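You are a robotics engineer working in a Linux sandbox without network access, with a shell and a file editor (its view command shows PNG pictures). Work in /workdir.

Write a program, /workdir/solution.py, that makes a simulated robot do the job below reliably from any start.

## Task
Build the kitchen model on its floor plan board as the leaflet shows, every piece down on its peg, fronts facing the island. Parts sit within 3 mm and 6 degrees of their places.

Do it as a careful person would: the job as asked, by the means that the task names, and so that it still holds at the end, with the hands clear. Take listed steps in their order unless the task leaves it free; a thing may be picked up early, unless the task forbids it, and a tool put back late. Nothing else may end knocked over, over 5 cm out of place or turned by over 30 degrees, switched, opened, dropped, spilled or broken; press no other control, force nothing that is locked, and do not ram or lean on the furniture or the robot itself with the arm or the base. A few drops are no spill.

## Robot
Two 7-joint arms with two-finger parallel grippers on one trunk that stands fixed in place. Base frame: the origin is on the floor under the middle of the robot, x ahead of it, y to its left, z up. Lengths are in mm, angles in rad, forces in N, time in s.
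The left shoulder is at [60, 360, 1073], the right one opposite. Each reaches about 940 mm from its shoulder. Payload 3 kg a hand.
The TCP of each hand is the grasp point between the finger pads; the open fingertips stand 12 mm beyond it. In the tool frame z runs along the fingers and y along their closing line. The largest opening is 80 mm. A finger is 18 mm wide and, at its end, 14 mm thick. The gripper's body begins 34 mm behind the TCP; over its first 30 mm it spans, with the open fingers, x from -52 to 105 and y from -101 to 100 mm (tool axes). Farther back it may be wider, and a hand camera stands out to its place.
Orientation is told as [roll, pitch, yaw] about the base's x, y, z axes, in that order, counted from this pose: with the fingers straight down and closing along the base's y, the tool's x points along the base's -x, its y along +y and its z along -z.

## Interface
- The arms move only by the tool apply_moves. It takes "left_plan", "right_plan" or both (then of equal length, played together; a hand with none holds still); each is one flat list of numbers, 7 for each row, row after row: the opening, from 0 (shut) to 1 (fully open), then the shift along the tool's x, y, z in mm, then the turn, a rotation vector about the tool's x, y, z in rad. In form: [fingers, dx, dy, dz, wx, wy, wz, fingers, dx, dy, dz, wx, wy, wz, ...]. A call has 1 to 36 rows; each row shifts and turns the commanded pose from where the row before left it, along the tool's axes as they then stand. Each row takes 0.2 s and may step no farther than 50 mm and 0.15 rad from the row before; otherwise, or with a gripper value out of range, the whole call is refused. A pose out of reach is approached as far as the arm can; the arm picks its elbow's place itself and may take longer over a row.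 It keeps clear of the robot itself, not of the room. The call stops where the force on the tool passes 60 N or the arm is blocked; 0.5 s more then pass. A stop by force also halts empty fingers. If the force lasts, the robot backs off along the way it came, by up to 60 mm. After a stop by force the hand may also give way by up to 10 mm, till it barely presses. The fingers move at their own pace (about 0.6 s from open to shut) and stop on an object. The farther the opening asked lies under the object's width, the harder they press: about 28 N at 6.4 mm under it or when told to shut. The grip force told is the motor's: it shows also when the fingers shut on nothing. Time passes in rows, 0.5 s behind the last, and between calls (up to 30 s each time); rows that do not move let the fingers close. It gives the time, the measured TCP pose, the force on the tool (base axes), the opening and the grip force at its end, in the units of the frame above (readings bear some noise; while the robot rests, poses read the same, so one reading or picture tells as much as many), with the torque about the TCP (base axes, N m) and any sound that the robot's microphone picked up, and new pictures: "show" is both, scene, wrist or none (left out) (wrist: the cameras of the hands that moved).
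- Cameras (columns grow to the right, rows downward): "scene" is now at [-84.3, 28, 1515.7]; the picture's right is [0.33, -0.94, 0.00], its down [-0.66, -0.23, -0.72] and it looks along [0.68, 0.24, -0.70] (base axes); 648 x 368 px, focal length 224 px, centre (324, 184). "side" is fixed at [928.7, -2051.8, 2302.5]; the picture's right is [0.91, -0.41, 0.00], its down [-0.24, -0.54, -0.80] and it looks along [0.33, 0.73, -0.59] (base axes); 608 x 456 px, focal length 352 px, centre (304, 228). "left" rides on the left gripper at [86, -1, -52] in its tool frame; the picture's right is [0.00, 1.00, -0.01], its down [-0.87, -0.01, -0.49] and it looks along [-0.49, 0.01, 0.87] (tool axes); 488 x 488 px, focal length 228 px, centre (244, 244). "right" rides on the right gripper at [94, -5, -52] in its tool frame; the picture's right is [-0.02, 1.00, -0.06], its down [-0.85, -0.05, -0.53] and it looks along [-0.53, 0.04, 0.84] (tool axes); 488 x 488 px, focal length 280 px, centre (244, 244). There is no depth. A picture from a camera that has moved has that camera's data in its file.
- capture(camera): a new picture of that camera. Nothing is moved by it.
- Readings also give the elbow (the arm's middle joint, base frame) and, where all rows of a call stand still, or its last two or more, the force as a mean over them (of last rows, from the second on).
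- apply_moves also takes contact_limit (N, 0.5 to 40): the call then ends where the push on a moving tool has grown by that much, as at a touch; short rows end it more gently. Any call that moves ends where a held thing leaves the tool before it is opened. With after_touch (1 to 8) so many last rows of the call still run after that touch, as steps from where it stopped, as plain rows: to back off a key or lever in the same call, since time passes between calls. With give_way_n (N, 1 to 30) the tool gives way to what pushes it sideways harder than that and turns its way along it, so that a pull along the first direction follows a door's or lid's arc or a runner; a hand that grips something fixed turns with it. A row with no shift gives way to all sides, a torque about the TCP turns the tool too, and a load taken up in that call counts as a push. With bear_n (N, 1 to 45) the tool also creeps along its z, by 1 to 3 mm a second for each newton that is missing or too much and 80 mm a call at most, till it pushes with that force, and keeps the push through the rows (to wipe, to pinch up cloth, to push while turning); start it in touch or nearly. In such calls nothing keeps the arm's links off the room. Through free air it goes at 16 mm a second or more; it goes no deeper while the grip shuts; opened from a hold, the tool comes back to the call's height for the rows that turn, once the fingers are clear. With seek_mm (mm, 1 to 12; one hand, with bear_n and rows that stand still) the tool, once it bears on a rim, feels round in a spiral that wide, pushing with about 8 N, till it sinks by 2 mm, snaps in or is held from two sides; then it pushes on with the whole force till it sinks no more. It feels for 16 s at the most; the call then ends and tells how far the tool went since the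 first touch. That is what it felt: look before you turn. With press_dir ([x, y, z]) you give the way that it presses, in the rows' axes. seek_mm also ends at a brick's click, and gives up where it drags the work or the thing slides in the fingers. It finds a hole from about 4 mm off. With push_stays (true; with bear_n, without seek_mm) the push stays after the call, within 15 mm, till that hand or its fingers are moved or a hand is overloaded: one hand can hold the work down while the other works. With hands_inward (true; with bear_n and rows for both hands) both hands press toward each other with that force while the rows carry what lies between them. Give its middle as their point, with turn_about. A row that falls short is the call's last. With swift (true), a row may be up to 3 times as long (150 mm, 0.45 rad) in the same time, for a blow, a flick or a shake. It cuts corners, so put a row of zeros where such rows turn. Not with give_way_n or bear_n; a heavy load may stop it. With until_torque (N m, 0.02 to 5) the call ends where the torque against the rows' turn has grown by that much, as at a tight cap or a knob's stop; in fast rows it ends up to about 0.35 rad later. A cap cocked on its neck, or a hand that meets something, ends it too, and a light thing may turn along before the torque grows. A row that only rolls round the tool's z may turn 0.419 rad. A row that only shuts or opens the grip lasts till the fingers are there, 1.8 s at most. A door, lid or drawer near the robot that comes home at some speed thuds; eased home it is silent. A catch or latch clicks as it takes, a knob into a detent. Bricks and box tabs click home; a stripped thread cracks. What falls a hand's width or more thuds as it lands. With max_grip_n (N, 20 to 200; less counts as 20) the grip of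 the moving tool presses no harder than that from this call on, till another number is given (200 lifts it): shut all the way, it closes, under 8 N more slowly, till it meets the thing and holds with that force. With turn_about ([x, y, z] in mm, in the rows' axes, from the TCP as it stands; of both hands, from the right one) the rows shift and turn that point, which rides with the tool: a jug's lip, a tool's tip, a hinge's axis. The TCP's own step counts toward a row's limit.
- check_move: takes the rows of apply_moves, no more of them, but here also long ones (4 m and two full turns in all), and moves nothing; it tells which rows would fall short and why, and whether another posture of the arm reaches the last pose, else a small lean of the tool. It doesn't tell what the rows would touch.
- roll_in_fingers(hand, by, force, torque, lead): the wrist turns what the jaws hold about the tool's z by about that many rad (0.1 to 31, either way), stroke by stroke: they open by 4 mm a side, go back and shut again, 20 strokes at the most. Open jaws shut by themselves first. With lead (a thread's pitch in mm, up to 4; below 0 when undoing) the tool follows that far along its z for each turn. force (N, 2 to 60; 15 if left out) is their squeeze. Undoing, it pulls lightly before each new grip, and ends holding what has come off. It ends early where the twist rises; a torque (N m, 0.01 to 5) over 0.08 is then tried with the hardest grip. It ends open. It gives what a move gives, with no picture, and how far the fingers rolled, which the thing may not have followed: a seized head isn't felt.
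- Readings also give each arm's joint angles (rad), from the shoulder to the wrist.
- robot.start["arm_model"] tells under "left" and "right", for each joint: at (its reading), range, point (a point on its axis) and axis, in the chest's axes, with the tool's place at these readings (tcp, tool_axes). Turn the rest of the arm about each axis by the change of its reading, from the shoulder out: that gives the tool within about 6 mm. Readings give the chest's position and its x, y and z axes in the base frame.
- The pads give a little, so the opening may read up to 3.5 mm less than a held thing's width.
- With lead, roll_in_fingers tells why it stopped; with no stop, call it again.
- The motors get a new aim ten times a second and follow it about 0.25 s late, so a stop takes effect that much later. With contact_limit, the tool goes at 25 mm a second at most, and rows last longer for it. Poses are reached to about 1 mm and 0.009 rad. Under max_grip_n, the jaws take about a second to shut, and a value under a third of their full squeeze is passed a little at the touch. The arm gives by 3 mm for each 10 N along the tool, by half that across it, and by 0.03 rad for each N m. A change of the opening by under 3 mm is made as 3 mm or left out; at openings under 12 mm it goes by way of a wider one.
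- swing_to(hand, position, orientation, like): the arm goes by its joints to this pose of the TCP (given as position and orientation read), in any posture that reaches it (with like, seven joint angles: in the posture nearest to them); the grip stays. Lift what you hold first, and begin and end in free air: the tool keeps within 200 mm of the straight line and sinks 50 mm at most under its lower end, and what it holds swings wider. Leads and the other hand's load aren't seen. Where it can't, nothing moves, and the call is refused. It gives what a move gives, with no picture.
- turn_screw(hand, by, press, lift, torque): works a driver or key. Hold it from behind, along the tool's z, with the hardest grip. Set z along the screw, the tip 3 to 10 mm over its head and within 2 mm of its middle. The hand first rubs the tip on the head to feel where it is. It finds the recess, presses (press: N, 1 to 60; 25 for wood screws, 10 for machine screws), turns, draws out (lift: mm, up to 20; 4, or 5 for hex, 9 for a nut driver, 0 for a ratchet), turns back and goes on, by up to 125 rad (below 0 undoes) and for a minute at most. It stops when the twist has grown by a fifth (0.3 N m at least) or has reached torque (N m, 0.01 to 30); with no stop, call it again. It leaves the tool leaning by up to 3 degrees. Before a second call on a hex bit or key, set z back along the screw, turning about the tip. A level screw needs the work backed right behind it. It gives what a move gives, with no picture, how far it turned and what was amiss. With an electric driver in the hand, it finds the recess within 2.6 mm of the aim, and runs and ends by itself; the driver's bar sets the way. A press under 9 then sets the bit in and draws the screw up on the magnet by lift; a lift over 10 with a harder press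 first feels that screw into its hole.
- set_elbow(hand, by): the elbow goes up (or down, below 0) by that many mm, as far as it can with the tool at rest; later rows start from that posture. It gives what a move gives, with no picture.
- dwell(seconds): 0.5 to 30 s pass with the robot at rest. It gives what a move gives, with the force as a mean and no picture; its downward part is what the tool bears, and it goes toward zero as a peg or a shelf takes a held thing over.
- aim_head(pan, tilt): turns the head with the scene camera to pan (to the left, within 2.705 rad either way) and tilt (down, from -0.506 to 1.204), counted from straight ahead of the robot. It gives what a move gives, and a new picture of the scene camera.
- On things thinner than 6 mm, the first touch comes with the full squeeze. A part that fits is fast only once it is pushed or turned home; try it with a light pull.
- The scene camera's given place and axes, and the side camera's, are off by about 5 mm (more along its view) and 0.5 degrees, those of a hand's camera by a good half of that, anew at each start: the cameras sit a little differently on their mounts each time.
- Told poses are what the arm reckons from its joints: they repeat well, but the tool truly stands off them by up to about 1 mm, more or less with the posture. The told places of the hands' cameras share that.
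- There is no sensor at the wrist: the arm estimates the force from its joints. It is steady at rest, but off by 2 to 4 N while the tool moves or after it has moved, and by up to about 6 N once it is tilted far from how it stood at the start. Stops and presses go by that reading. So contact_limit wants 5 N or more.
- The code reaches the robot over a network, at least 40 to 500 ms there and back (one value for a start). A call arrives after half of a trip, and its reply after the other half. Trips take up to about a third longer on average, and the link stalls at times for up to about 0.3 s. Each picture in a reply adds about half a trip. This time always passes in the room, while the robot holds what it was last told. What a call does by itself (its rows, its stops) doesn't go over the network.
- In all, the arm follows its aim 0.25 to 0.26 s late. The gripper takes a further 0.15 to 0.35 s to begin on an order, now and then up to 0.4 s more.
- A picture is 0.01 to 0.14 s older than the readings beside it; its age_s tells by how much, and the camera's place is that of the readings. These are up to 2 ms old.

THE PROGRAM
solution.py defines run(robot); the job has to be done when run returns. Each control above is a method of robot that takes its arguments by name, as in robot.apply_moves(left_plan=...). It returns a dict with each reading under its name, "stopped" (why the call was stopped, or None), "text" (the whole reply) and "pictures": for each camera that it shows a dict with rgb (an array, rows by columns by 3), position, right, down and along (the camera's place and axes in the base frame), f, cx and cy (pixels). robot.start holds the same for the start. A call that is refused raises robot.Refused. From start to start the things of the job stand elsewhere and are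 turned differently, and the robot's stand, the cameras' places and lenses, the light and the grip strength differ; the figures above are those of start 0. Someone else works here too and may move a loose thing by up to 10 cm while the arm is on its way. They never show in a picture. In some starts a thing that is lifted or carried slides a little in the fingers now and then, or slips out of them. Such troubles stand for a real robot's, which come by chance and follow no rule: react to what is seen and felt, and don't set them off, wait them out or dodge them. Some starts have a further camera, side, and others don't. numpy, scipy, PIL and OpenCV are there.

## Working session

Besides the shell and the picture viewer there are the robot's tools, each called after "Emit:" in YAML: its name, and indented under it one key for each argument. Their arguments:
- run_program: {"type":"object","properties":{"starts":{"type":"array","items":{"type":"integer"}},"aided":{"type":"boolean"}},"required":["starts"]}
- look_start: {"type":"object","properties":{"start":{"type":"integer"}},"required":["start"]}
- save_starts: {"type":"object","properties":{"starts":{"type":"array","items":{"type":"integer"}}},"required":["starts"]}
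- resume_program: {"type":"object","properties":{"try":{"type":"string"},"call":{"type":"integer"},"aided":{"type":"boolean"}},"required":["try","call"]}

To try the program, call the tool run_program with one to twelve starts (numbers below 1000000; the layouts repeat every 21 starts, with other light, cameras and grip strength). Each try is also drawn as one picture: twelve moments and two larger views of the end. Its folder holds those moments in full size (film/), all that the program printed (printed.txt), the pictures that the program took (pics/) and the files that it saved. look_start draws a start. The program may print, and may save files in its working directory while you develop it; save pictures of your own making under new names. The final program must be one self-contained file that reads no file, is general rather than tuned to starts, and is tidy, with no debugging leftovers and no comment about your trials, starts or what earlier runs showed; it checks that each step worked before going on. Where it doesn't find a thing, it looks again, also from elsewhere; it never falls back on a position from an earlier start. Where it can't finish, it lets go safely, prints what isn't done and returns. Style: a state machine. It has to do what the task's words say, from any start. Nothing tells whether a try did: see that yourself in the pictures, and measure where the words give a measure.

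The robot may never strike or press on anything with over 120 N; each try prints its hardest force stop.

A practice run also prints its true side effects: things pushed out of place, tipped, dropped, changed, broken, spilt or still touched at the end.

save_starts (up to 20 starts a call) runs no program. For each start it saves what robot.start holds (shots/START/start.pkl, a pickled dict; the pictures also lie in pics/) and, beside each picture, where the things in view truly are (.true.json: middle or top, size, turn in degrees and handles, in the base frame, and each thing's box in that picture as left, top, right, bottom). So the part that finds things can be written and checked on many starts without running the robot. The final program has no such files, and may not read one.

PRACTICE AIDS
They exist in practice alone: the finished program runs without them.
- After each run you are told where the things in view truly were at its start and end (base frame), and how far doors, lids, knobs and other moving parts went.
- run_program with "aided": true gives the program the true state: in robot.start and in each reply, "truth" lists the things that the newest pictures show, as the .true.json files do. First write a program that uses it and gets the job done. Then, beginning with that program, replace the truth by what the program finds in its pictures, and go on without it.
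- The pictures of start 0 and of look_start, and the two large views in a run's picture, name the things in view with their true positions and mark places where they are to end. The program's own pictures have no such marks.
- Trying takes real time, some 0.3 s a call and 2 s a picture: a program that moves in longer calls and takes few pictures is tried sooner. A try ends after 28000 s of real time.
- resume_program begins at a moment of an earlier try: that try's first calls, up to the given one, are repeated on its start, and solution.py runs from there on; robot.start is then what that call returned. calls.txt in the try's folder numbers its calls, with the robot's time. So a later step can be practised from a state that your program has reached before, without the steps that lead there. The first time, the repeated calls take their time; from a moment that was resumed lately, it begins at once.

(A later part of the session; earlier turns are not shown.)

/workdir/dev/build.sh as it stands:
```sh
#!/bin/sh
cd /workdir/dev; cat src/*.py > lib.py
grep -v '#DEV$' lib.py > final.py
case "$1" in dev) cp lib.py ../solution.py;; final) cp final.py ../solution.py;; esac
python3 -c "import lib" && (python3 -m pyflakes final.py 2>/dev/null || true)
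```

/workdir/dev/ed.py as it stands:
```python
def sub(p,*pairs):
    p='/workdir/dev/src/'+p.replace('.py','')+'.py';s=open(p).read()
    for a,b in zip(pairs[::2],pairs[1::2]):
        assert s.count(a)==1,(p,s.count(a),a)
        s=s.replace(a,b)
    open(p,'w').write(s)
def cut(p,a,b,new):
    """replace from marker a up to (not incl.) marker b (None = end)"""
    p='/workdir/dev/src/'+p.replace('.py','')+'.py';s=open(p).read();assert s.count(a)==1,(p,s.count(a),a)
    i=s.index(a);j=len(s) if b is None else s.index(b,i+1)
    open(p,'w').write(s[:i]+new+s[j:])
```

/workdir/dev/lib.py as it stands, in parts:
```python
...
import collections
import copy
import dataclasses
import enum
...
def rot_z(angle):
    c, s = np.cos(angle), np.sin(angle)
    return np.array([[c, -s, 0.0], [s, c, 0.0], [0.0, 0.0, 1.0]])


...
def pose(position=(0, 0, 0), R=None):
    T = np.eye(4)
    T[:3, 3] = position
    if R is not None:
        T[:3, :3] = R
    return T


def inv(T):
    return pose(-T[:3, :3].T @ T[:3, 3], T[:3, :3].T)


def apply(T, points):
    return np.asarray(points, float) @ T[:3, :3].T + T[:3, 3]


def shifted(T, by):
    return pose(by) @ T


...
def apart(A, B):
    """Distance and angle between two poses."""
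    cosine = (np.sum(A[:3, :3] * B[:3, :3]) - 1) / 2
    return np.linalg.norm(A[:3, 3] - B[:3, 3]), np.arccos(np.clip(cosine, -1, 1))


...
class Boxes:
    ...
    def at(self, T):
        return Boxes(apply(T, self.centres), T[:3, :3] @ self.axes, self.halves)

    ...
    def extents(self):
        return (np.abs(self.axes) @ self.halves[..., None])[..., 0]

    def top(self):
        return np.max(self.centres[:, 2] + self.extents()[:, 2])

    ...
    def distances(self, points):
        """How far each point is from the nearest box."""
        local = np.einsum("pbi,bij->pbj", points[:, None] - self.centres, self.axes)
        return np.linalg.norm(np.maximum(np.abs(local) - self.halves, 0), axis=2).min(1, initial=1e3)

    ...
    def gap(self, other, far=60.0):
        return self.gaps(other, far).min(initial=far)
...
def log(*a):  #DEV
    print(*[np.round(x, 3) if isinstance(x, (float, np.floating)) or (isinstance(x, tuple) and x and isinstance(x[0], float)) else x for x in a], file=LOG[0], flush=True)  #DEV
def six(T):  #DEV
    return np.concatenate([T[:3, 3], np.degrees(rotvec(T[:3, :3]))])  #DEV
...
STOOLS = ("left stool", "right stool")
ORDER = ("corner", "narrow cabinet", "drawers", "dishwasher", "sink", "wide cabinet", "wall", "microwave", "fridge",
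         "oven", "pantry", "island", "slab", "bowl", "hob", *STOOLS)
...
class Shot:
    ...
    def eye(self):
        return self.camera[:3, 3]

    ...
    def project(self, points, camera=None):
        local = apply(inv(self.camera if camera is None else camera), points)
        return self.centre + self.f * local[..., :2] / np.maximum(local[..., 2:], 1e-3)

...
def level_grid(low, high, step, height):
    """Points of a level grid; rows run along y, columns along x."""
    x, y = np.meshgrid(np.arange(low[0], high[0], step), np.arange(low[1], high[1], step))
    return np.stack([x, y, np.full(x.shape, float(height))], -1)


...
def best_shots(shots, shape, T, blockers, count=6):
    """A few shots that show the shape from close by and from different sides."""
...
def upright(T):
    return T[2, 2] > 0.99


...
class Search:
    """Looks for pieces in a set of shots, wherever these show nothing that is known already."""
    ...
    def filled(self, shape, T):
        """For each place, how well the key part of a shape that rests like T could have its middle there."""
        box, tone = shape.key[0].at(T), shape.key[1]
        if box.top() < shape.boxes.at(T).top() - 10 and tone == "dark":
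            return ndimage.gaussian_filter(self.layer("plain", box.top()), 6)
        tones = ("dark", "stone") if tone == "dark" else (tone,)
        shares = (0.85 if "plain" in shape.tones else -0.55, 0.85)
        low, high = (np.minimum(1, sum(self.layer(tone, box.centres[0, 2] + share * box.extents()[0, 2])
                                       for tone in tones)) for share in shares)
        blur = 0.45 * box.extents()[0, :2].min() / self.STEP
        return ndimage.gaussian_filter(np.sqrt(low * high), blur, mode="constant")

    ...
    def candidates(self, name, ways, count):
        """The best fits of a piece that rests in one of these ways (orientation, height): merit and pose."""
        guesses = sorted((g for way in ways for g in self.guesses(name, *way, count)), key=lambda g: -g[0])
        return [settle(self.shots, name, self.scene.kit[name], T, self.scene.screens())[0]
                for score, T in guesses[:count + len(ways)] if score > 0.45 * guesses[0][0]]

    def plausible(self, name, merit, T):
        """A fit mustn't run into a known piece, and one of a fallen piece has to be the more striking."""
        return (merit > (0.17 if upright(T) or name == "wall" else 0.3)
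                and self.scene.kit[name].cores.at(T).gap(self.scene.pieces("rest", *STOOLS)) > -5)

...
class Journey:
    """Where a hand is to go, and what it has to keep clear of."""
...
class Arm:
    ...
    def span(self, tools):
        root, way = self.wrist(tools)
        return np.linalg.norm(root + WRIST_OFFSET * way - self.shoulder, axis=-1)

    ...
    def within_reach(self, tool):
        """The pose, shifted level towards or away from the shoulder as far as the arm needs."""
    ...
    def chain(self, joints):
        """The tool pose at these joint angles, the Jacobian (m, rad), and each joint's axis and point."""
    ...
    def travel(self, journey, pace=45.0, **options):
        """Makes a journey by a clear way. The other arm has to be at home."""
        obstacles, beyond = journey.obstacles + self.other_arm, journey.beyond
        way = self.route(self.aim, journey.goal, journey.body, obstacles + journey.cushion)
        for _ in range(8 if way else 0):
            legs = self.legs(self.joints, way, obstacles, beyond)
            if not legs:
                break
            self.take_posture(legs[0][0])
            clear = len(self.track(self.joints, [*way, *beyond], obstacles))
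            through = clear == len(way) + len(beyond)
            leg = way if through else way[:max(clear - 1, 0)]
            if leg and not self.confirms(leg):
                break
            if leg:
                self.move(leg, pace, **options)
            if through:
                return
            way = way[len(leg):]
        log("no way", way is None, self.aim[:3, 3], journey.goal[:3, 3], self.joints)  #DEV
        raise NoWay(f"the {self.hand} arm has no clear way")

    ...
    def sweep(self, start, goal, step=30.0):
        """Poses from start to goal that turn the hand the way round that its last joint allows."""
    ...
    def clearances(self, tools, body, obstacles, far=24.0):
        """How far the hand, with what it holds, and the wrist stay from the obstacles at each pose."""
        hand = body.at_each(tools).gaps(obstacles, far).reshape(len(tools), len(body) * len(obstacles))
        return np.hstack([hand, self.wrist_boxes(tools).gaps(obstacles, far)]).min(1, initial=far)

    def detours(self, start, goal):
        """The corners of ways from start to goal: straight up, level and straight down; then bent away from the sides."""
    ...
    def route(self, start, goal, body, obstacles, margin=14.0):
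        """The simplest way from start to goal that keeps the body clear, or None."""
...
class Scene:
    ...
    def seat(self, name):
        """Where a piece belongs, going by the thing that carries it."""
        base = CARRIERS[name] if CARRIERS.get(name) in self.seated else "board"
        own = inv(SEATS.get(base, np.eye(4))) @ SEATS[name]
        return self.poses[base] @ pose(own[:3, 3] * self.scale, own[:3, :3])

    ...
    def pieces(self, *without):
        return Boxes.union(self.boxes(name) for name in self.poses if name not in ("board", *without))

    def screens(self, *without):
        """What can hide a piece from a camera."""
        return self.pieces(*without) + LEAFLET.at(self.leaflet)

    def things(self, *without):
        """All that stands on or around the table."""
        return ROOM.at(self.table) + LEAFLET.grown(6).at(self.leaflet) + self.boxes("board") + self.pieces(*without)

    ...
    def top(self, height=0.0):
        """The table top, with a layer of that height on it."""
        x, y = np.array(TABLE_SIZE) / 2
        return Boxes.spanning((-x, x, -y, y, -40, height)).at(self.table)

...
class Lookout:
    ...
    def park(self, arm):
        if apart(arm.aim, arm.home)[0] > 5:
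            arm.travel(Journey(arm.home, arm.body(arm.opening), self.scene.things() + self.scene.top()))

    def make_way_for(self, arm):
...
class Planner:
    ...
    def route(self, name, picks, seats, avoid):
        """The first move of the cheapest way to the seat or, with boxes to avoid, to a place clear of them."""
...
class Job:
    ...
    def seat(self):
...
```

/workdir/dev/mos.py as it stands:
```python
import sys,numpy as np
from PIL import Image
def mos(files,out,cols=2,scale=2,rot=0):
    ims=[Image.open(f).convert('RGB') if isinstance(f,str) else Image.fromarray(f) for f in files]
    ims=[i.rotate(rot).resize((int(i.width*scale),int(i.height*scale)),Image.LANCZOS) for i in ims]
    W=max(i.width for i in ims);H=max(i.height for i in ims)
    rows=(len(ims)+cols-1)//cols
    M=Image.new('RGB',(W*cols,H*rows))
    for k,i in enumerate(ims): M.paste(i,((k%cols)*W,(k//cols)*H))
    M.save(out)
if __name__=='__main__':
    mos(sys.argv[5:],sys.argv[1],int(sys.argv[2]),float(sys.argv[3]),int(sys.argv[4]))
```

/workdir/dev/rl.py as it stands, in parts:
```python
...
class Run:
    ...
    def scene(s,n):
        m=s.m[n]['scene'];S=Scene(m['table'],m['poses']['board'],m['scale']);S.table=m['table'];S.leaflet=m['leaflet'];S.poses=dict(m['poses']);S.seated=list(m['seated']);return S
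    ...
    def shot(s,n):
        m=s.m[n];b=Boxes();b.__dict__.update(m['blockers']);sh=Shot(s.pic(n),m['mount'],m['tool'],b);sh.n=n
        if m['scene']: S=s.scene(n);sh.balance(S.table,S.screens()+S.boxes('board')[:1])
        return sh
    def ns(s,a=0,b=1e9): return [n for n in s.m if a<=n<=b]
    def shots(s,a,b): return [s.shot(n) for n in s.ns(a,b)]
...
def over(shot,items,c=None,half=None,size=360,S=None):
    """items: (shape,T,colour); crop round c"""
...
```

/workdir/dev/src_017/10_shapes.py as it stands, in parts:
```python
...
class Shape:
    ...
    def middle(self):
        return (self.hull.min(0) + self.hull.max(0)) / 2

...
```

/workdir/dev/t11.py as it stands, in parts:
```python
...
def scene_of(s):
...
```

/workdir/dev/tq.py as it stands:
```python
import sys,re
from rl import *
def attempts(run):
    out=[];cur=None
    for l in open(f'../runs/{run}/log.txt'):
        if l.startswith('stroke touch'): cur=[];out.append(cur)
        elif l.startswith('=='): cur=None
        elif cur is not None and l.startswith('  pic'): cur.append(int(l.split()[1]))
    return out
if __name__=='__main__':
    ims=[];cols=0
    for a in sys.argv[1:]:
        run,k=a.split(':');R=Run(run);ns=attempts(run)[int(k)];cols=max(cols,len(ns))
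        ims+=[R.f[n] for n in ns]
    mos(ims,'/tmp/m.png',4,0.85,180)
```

```bash
cd /workdir/dev; cat > t29.py <<'EOF'
from t11 import *
S,arms=scene_of(15);a=arms[1]
for n in ORDER[:6]: S.poses[n]=S.seat(n);S.seated.append(n)
a.joints=np.array([1.4,1.07,-0.36,0.99,-0.23,0.99,1.45]);a.aim=a.tool=a.chain(a.joints)[0];a.aim[:3,3]=[424.21,367.17,891.21];print(a.aim,a.span(a.aim),S.floor)
body=a.body(49)
for k,corners in enumerate(a.detours(a.aim,a.home)):
    way=np.array([a.within_reach(t) for p,q in zip(corners,corners[1:]) if max(apart(p,q))>.01 for t in a.sweep(p,q,42.)])
    print(k,np.round(a.clearances(way,body,S.things())).astype(int)[:8],np.round(a.clearances(way,body,a.other_arm)).astype(int)[:14])
print(a.clearances(a.aim[None],body,S.things()),a.clearances(a.aim[None],body,a.other_arm))
EOF
python3 t29.py
```

```text
[[ -0.86   0.09   0.5  424.21]
 [  0.08   1.    -0.04 367.17]
 [ -0.5    0.    -0.87 891.21]
 [  0.     0.     0.     1.  ]] 693.9569620680945 737.0
0 [24 24 24 24 24 24 24 24] [10  8  6  4  1 12 24 24 24 24 24 24 24 24]
1 [24 24 24 24 24 24 24 24] [10  8  9 22 24 24 24 24 24 24 24 24 24 24]
2 [24 24 24 24 24 24 24 24] [11 14 24 24 24 24 24 24 24 24 24 24 24 24]
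3 [24 24 24 24 24 24 24 24] [   5   -2   -6   -9  -12  -37  -76 -112  -99  -87  -74  -83  -86  -59]
4 [24 24 24 24 24 24 24 24] [ 10   8   6   4 -21 -45 -70 -70 -60 -47 -12  24  24  24]
5 [24 24 24 24 24 24 24 24] [10  8  6  4  3  1 12 24 24 24 24 24 24 24]
6 [24 24 24 24 24 24 24 24] [  10    8    6    4  -26  -55  -85 -114 -143 -129  -90  -57  -49  -17]
7 [24 24 24 24 24 24 24 24] [ 10   8 -16 -40 -63 -61 -49 -34 -11  24  24  24  24  24]
8 [24 24 24 24 24 24 24 24] [10  8 10  7 15 24 24 24 24 24 24 24 24 24]
9 [24 24 24 24 24 24 24 24] [  10    8  -21  -50  -79 -108 -137 -133  -95  -57  -36  -25   14   24]
10 [24 24 24 24 24 24 24 24] [ 11 -13 -36 -60 -56 -44 -30 -10  24  24  24  24  24  24]
11 [24 24 24 24 24 24 24 24] [11 13 11 19 24 24 24 24 24 24 24 24 24 24]
12 [24 24 24 24 24 24 24 24] [  11  -18  -47  -75 -104 -132 -128  -96  -58  -33  -21    6   24   24]
[24.] [11.72]
```

```bash
cd /workdir/dev; for r in ../runs/01[3-7]_*; do echo -n "$(basename $r) "; grep -h -m2 "^\['rest'\]" $r/log.txt | tr '\n' ' '; echo; done | cut -c1-100 | column -c 200; grep -n "rest" src/15_model.py src/20_edges.py src/10_shapes.py | cut -c1-220; python3 - <<'EOF'
from rl import *
R=Run('017_start21');S=R.scene(240);sh=R.shots(50,138);b=best_shots(sh,S.kit['wall'],S.poses['wall'],S.screens('wall'),4)
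mos([over(s,[],S.middle('wall'),120,400) for s in b],'/tmp/o.png',4,1)
EOF
```

```text
src/15_model.py:29:FAMILIES = (ORDER[7:11], ("wall",), ("island",), ORDER[:6], ("slab",), ("hob",), ("bowl",), STOOLS, ("rest",))
src/15_model.py:98:    "rest": Shape(4.0).prism(rectangle(104, 52), 0, 8.5, "wood").prism(rectangle(90, 6), 8.5, 27)})
src/15_model.py:112:    """The shapes of a kit of that size; the wall's wooden rest isn't part of the model."""
src/15_model.py:113:    return {name: shape if name == "rest" else shape.scaled(scale) for name, shape in {**SHAPES, "board": BOARD}.items()}
src/15_model.py:122:    return 24 if name in ("bowl", *STOOLS) else 2 if name in ("corner", "island", "hob", "rest") else 1
src/15_model.py:127:    rolls = {"wall": (0, 180, -90), "slab": (0, 180), "bowl": (0, 80, 180), "rest": (0,)}.get(
src/15_model.py:129:    sideways = () if turns_alike(name) > 2 or name in ("slab", "rest", "hob") else (90, -90)[:3 - turns_alike(name)]
src/10_shapes.py:70:    def resting(self, R, position):bash: column: command not found
```

```bash
cd /workdir/dev; for r in ../runs/01[3-7]_*; do echo -n "$(basename $r | sed 's/start//') "; grep -h -m1 "^\['rest'\]" $r/log.txt | sed "s/\['rest'\]//" | tr '\n' ' '; done; echo; sed -n 1,130p src/15_model.py | sed -n 1,34p
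```

```text
013_0 013_10  [[0.65]] 013_17 013_18  [[0.69]] 013_19 013_2  [[0.71]] 013_4  [[0.79]] 013_6  [[0.65]] 013_7 014_1  [[]] 014_13  [[0.75]] 014_14  [[0.55]] 014_18  [[0.7]] 014_20  [[0.55]] 014_21  [[0.3]] 014_5  [[0.75]] 014_8  [[0.59]] 015_13  [[0.75]] 015_14  [[0.53]] 015_20  [[0.59]] 015_22  [[0.3]] 015_5  [[0.52]] 015_8  [[0.52]] 016_14  [[0.59]] 016_18  [[0.7]] 016_26  [[0.75]] 016_35  [[0.56]] 016_5  [[0.76]] 017_20  [[0.55]] 017_21  [[0.32]] 017_22  [[0.31]] 017_26  [[0.75]] 017_29  [[0.69]] 017_34  [[0.58]] 017_35  [[0.55]] 


# ---------------------------------------------------------------- the kit, at its nominal size
# A piece's frame stands on its underside: x along its width, its front towards -y.
# The board's frame has x along the back row and y towards that row.

BOARD_SIZE, BOARD_TOP = (270, 210), 12.0
PEG_INSET, PEG_HEIGHT, PIN_RADIUS = 11.2, 6.5, 2.7
DEPTH, LOW, TALL = 30.0, 46.0, 108.0
TABLE_SIZE, USUAL_HEIGHT = (606, 958), 740.0

CABINETS = {    # width, height, then x, y and turn on the board
    "corner": (32, LOW, -106, 68.5, 0), "narrow cabinet": (38, LOW, -70, 68.5, 0),
    "drawers": (26, LOW, -37, 68.5, 0), "dishwasher": (29, LOW, -107, 38, np.pi / 2),
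    "sink": (44, LOW, -107, 0.5, np.pi / 2), "wide cabinet": (54, LOW, -107, -49.5, np.pi / 2),
    "microwave": (30, TALL, -8, 68.5, 0), "fridge": (52, TALL, 34, 68.5, 0),
    "oven": (35, TALL, 78.5, 68.5, 0), "pantry": (25, TALL, 109.5, 68.5, 0)}
SEATS = {name: pose((x, y, BOARD_TOP), rot_z(turn)) for name, (_, _, x, y, turn) in CABINETS.items()}
SEATS.update({"wall": pose((-73, 92.5, BOARD_TOP)), "island": pose((12, -15.5, BOARD_TOP)),
              "slab": pose((12, -19, BOARD_TOP + 37)), "hob": pose((12, -4.5, BOARD_TOP + 47.5)),
              "bowl": pose((12, -31.7, BOARD_TOP + 47.5)),
              "left stool": pose((-9, -71.5, BOARD_TOP)), "right stool": pose((33, -71.5, BOARD_TOP))})
FOOTPRINTS = {name: (sizes[0], DEPTH) for name, sizes in CABINETS.items()}
FOOTPRINTS.update({"wall": (98, 16), "island": (76, 44)})
STOOLS = ("left stool", "right stool")
ORDER = ("corner", "narrow cabinet", "drawers", "dishwasher", "sink", "wide cabinet", "wall", "microwave", "fridge",
         "oven", "pantry", "island", "slab", "bowl", "hob", *STOOLS)
CARRIERS = {"slab": "island", "bowl": "slab", "hob": "slab"}
FAMILIES = (ORDER[7:11], ("wall",), ("island",), ORDER[:6], ("slab",), ("hob",), ("bowl",), STOOLS, ("rest",))
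FRONTS = {      # handles and panels: x, width, lower and upper end
    "narrow cabinet": [(-3.5, 2, 25, 38), (3.5, 2, 25, 38)], "sink": [(-3.5, 2, 25, 38), (3.5, 2, 25, 38)],
    "drawers": [(0, 13, 35, 37), (0, 13, 22, 24), (0, 13, 10, 12)], "dishwasher": [(0, 27, 4.5, 36)],
    "wide cabinet": [(-13, 2, 25, 38), (5, 2, 25, 38), (23, 2, 25, 38)], "pantry": [(8, 2, 42, 64)],
    "microwave": [(0, 27, 55, 79), (-2.8, 16, 60.5, 74), (9, 4, 60.5, 74)],
```

View /tmp/o.png

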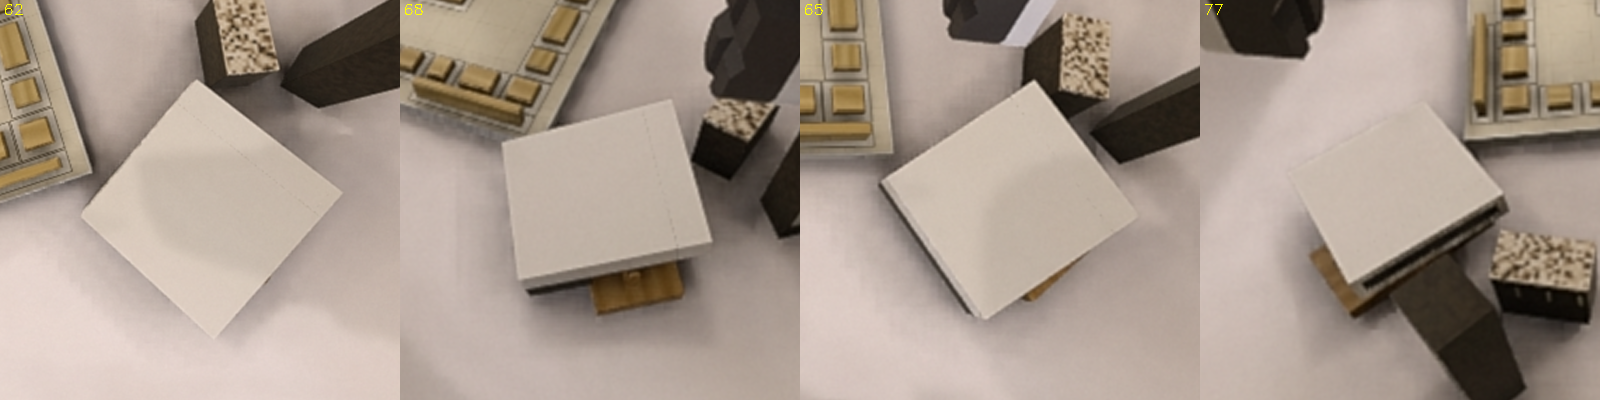

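```bash
cd /workdir/dev; python3 - <<'EOF'
from ed import *
sub('35_hunt','''        blur = 0.45 * box.extents()[0, :2].min() / self.STEP
''','''        if tone == "wood":      # the wall may hide all of its rest but one end
            return ndimage.maximum_filter(ndimage.gaussian_filter(np.sqrt(low * high), 1.5), 41)
        blur = 0.45 * box.extents()[0, :2].min() / self.STEP
''',
'''        """A fit mustn't run into a known piece, and one of a fallen piece has to be the more striking."""
        return (merit > (0.17 if upright(T) or name == "wall" else 0.3)
                and self.scene.kit[name].cores.at(T).gap(self.scene.pieces("rest", *STOOLS)) > -5)''',
'''        """A fit has to be on the table and clear of known pieces, and one of a fallen piece the more striking."""
        cores = self.scene.kit[name].cores.at(T)
        return (merit > (0.17 if upright(T) or name == "wall" else 0.3)
                and self.scene.top(200).distances(cores.corners().reshape(-1, 3)).max() < 12
                and cores.gap(self.scene.pieces("rest", *STOOLS)) > -5)''')
sub('40_arm','''        way = self.route(self.aim, journey.goal, journey.body, obstacles + journey.cushion)
''','''        ends = self.aim, journey.goal, journey.body, obstacles + journey.cushion
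        way = self.route(*ends) or self.route(*ends, margin=5.0)
''')
sub('62_lookout','''        if apart(arm.aim, arm.home)[0] > 5:
            arm.travel(Journey(arm.home, arm.body(arm.opening), self.scene.things() + self.scene.top()))
''','''        """Takes an arm home, if need be by way of a place before its shoulder."""
        body, obstacles = arm.body(arm.opening), self.scene.things() + self.scene.top()
        for x, y, z in ((0, 0, 0), (150, 150, -200), (0, 0, 0), (120, 0, -250), (0, 0, 0), (280, 250, -250)):
            if apart(arm.aim, arm.home)[0] < 5:
                return
            with contextlib.suppress(NoWay):
                arm.travel(Journey(shifted(arm.home, (x, -arm.side * y, z)), body, obstacles))
        arm.travel(Journey(arm.home, body, obstacles))
''')
sub('00_head','import copy\n','import contextlib\nimport copy\n')
EOF
sh build.sh
cat > t30.py <<'EOF'
from rl import *
import re
def looks(r):
    out=[];cur=[]
    for l in open(f'../runs/{r}/log.txt'):
        if l.startswith('== SEARCH'): cur=[];out.append(cur)
        elif l.startswith('=='): cur=[]
        elif l.startswith('  pic'): cur.append(int(l.split()[1]))
    return out
if __name__=='__main__':
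  ims=[]
  for a in sys.argv[1:]:
    r,k=a.split(':');R=Run(r);ns=looks(r)[int(k)];S=R.scene(R.ns(ns[-1]+1)[0]);old=S.poses.pop('rest',None);sh=[R.shot(n) for n in ns]
    se=Search(sh,S);c=se.candidates('rest',[(np.eye(3),S.floor)],4)
    print(a,old is not None and six(old)[[0,1,5]],[(round(m,2),se.plausible('rest',m,T),six(T)[[0,1,5]].round()) for m,T in c])
    T=max(c,key=lambda c:c[0]*se.plausible('rest',*c))[1]
    ims+=[over(s,[(S.kit['rest'],T,(0,255,0),S.screens())],T[:3,3],110,330) for s in best_shots(sh,S.kit['rest'],T,S.screens(),1)]
  mos(ims,'/tmp/o.png',5,1)
EOF
python3 t30.py 017_start21:0 017_start21:1 017_start21:2 017_start21:3 017_start21:4 014_start21:0 017_start22:0 014_start1:0 017_start20:0 013_start0:0 2>&1 | sed 's/np.float64//g; s/array//g; s/np.//g'
```

```text
017_start21:0 [ 670.82 -307.53    6.88] [((0.41), True_, ([792., 411.,  60.])), ((0.0), False_, ([ 640., -257.,    4.])), ((0.0), False_, ([ 609., -233.,   96.])), ((0.0), False_, ([820., 437., 154.]))]
017_start21:1 [ 619.2  -313.44 -173.46] [((0.0), False_, ([ 637., -258.,    6.])), ((0.0), False_, ([ 861., -231.,    3.])), ((0.0), False_, ([ 659., -255.,    7.])), ((0.0), False_, ([ 801., -238.,    9.]))]
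017_start21:2 [ 619.2  -313.44 -173.46] [((0.28), False_, ([746., 424.,  35.])), ((0.73), True_, ([774., 444.,  35.])), ((0.0), False_, ([816., 484., 112.])), ((0.0), False_, ([545., 410.,  91.]))]
017_start21:3 [ 619.2  -313.44 -173.46] [((0.89), True_, ([776., 444.,  34.])), ((0.57), False_, ([760., 433.,  34.])), ((0.04), False_, ([764., 462.,  34.])), ((0.0), False_, ([747., 486.,  34.]))]
017_start21:4 [ 619.2  -313.44 -173.46] [((0.84), True_, ([776., 444.,  34.])), ((0.56), False_, ([760., 433.,  34.])), ((0.46), True_, ([789., 453.,  34.])), ((0.06), False_, ([763., 462.,  34.]))]
014_start21:0 [ 671.27 -307.38    7.09] [((0.41), True_, ([792., 411.,  60.])), ((0.0), False_, ([ 639., -255.,    7.])), ((0.06), False_, ([816., 427., 149.])), ((0.0), False_, ([ 609., -233.,   96.]))]
017_start22:0 [806.58 328.93  58.67] [((0.59), True_, ([807., 329.,  59.])), ((0.0), False_, ([ 487., -369.,    4.])), ((0.0), False_, ([ 559., -362.,    6.])), ((0.22), True_, ([795., 309.,  59.]))]
014_start1:0 False [((0.39), True_, ([807., 329.,  59.])), ((0.13), False_, ([792., 305.,  59.])), ((0.25), True_, ([815., 343.,  59.])), ((0.44), True_, ([808., 329.,  57.]))]
017_start20:0 [616.92 327.02 131.44] [((0.55), True_, ([617., 327., 131.])), ((0.0), False_, ([619., 257., 160.])), ((0.0), False_, ([586., 281., 145.])), ((0.0), False_, ([640., 249., 161.]))]
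Traceback (most recent call last):
  File "/workdir/dev/t30.py", line 13, in <module>
    r,k=a.split(':');R=Run(r);ns=looks(r)[int(k)];S=R.scene(R.ns(ns[-1]+1)[0]);old=S.poses.pop('rest',None);sh=[R.shot(n) for n in ns]
                                                            ~~~~~~~~~~~~~~^^^
IndexError: list index out of range
```

```bash
cd /workdir/dev; cat > t31.py <<'EOF'
from tq import *
ims=[]
for r,w,tb in (('017_start21',519.7,[829.54,210.92,737.13,6.65]),('017_start20',504,[608.29,105.56,750.13,-5.51]),('017_start22',511.5,[685.01,107.23,748.49,6.17]),('017_start26',506,[820.67,197.22,731.75,.71])):
    R=Run(r);T=pose(tb[:3],rot_z(np.radians(tb[3])));n=attempts(r)[-1][0];n=R.ns(0,n-1)[-2];s=R.shot(n)
    g=apply(T,level_grid((-250,420),(250,560),.5,0).transpose(1,0,2));im=cv2.remap(s.rgb,*np.float32(s.project(g)).transpose(2,0,1),cv2.INTER_LINEAR)
    for y,c in ((479,(255,0,0)),(w-30,(0,0,255))): im[::6,int((y-420)*2)]=c
    ims.append(im);print(six(inv(T)@R.scene(n).table))
Image.fromarray(np.hstack(ims)).save('/tmp/o.png')
EOF
python3 t31.py
```

```text
[ 0.06 -1.86  0.07  0.    0.   -0.  ]
[ 0.12  0.12 -0.16  0.    0.   -0.01]
[-0.   -0.    0.11  0.    0.   -0.  ]
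[-0.    0.   -0.09  0.    0.   -0.  ]
```

```bash
cd /workdir; wc -l dev/src/*.py; ls runs | tail -30
```

```text
   196 dev/src/00_head.py
    37 dev/src/01_dev.py
   167 dev/src/10_shapes.py
   130 dev/src/15_model.py
   297 dev/src/20_edges.py
   127 dev/src/30_find.py
   193 dev/src/35_hunt.py
   369 dev/src/40_arm.py
   213 dev/src/50_grips.py
    96 dev/src/60_scene.py
   215 dev/src/62_lookout.py
   386 dev/src/65_plan.py
   424 dev/src/70_job.py
  2850 total
014_start14
014_start18
014_start20
014_start21
014_start5
014_start8
015_start13
015_start14
015_start20
015_start22
015_start5
015_start8
016_start14
016_start18
016_start26
016_start35
016_start5
017_start20
017_start21
017_start22
017_start26
017_start29
017_start34
017_start35
018_start20
018_start21
018_start22
018_start26
018_start29
018_start34
```

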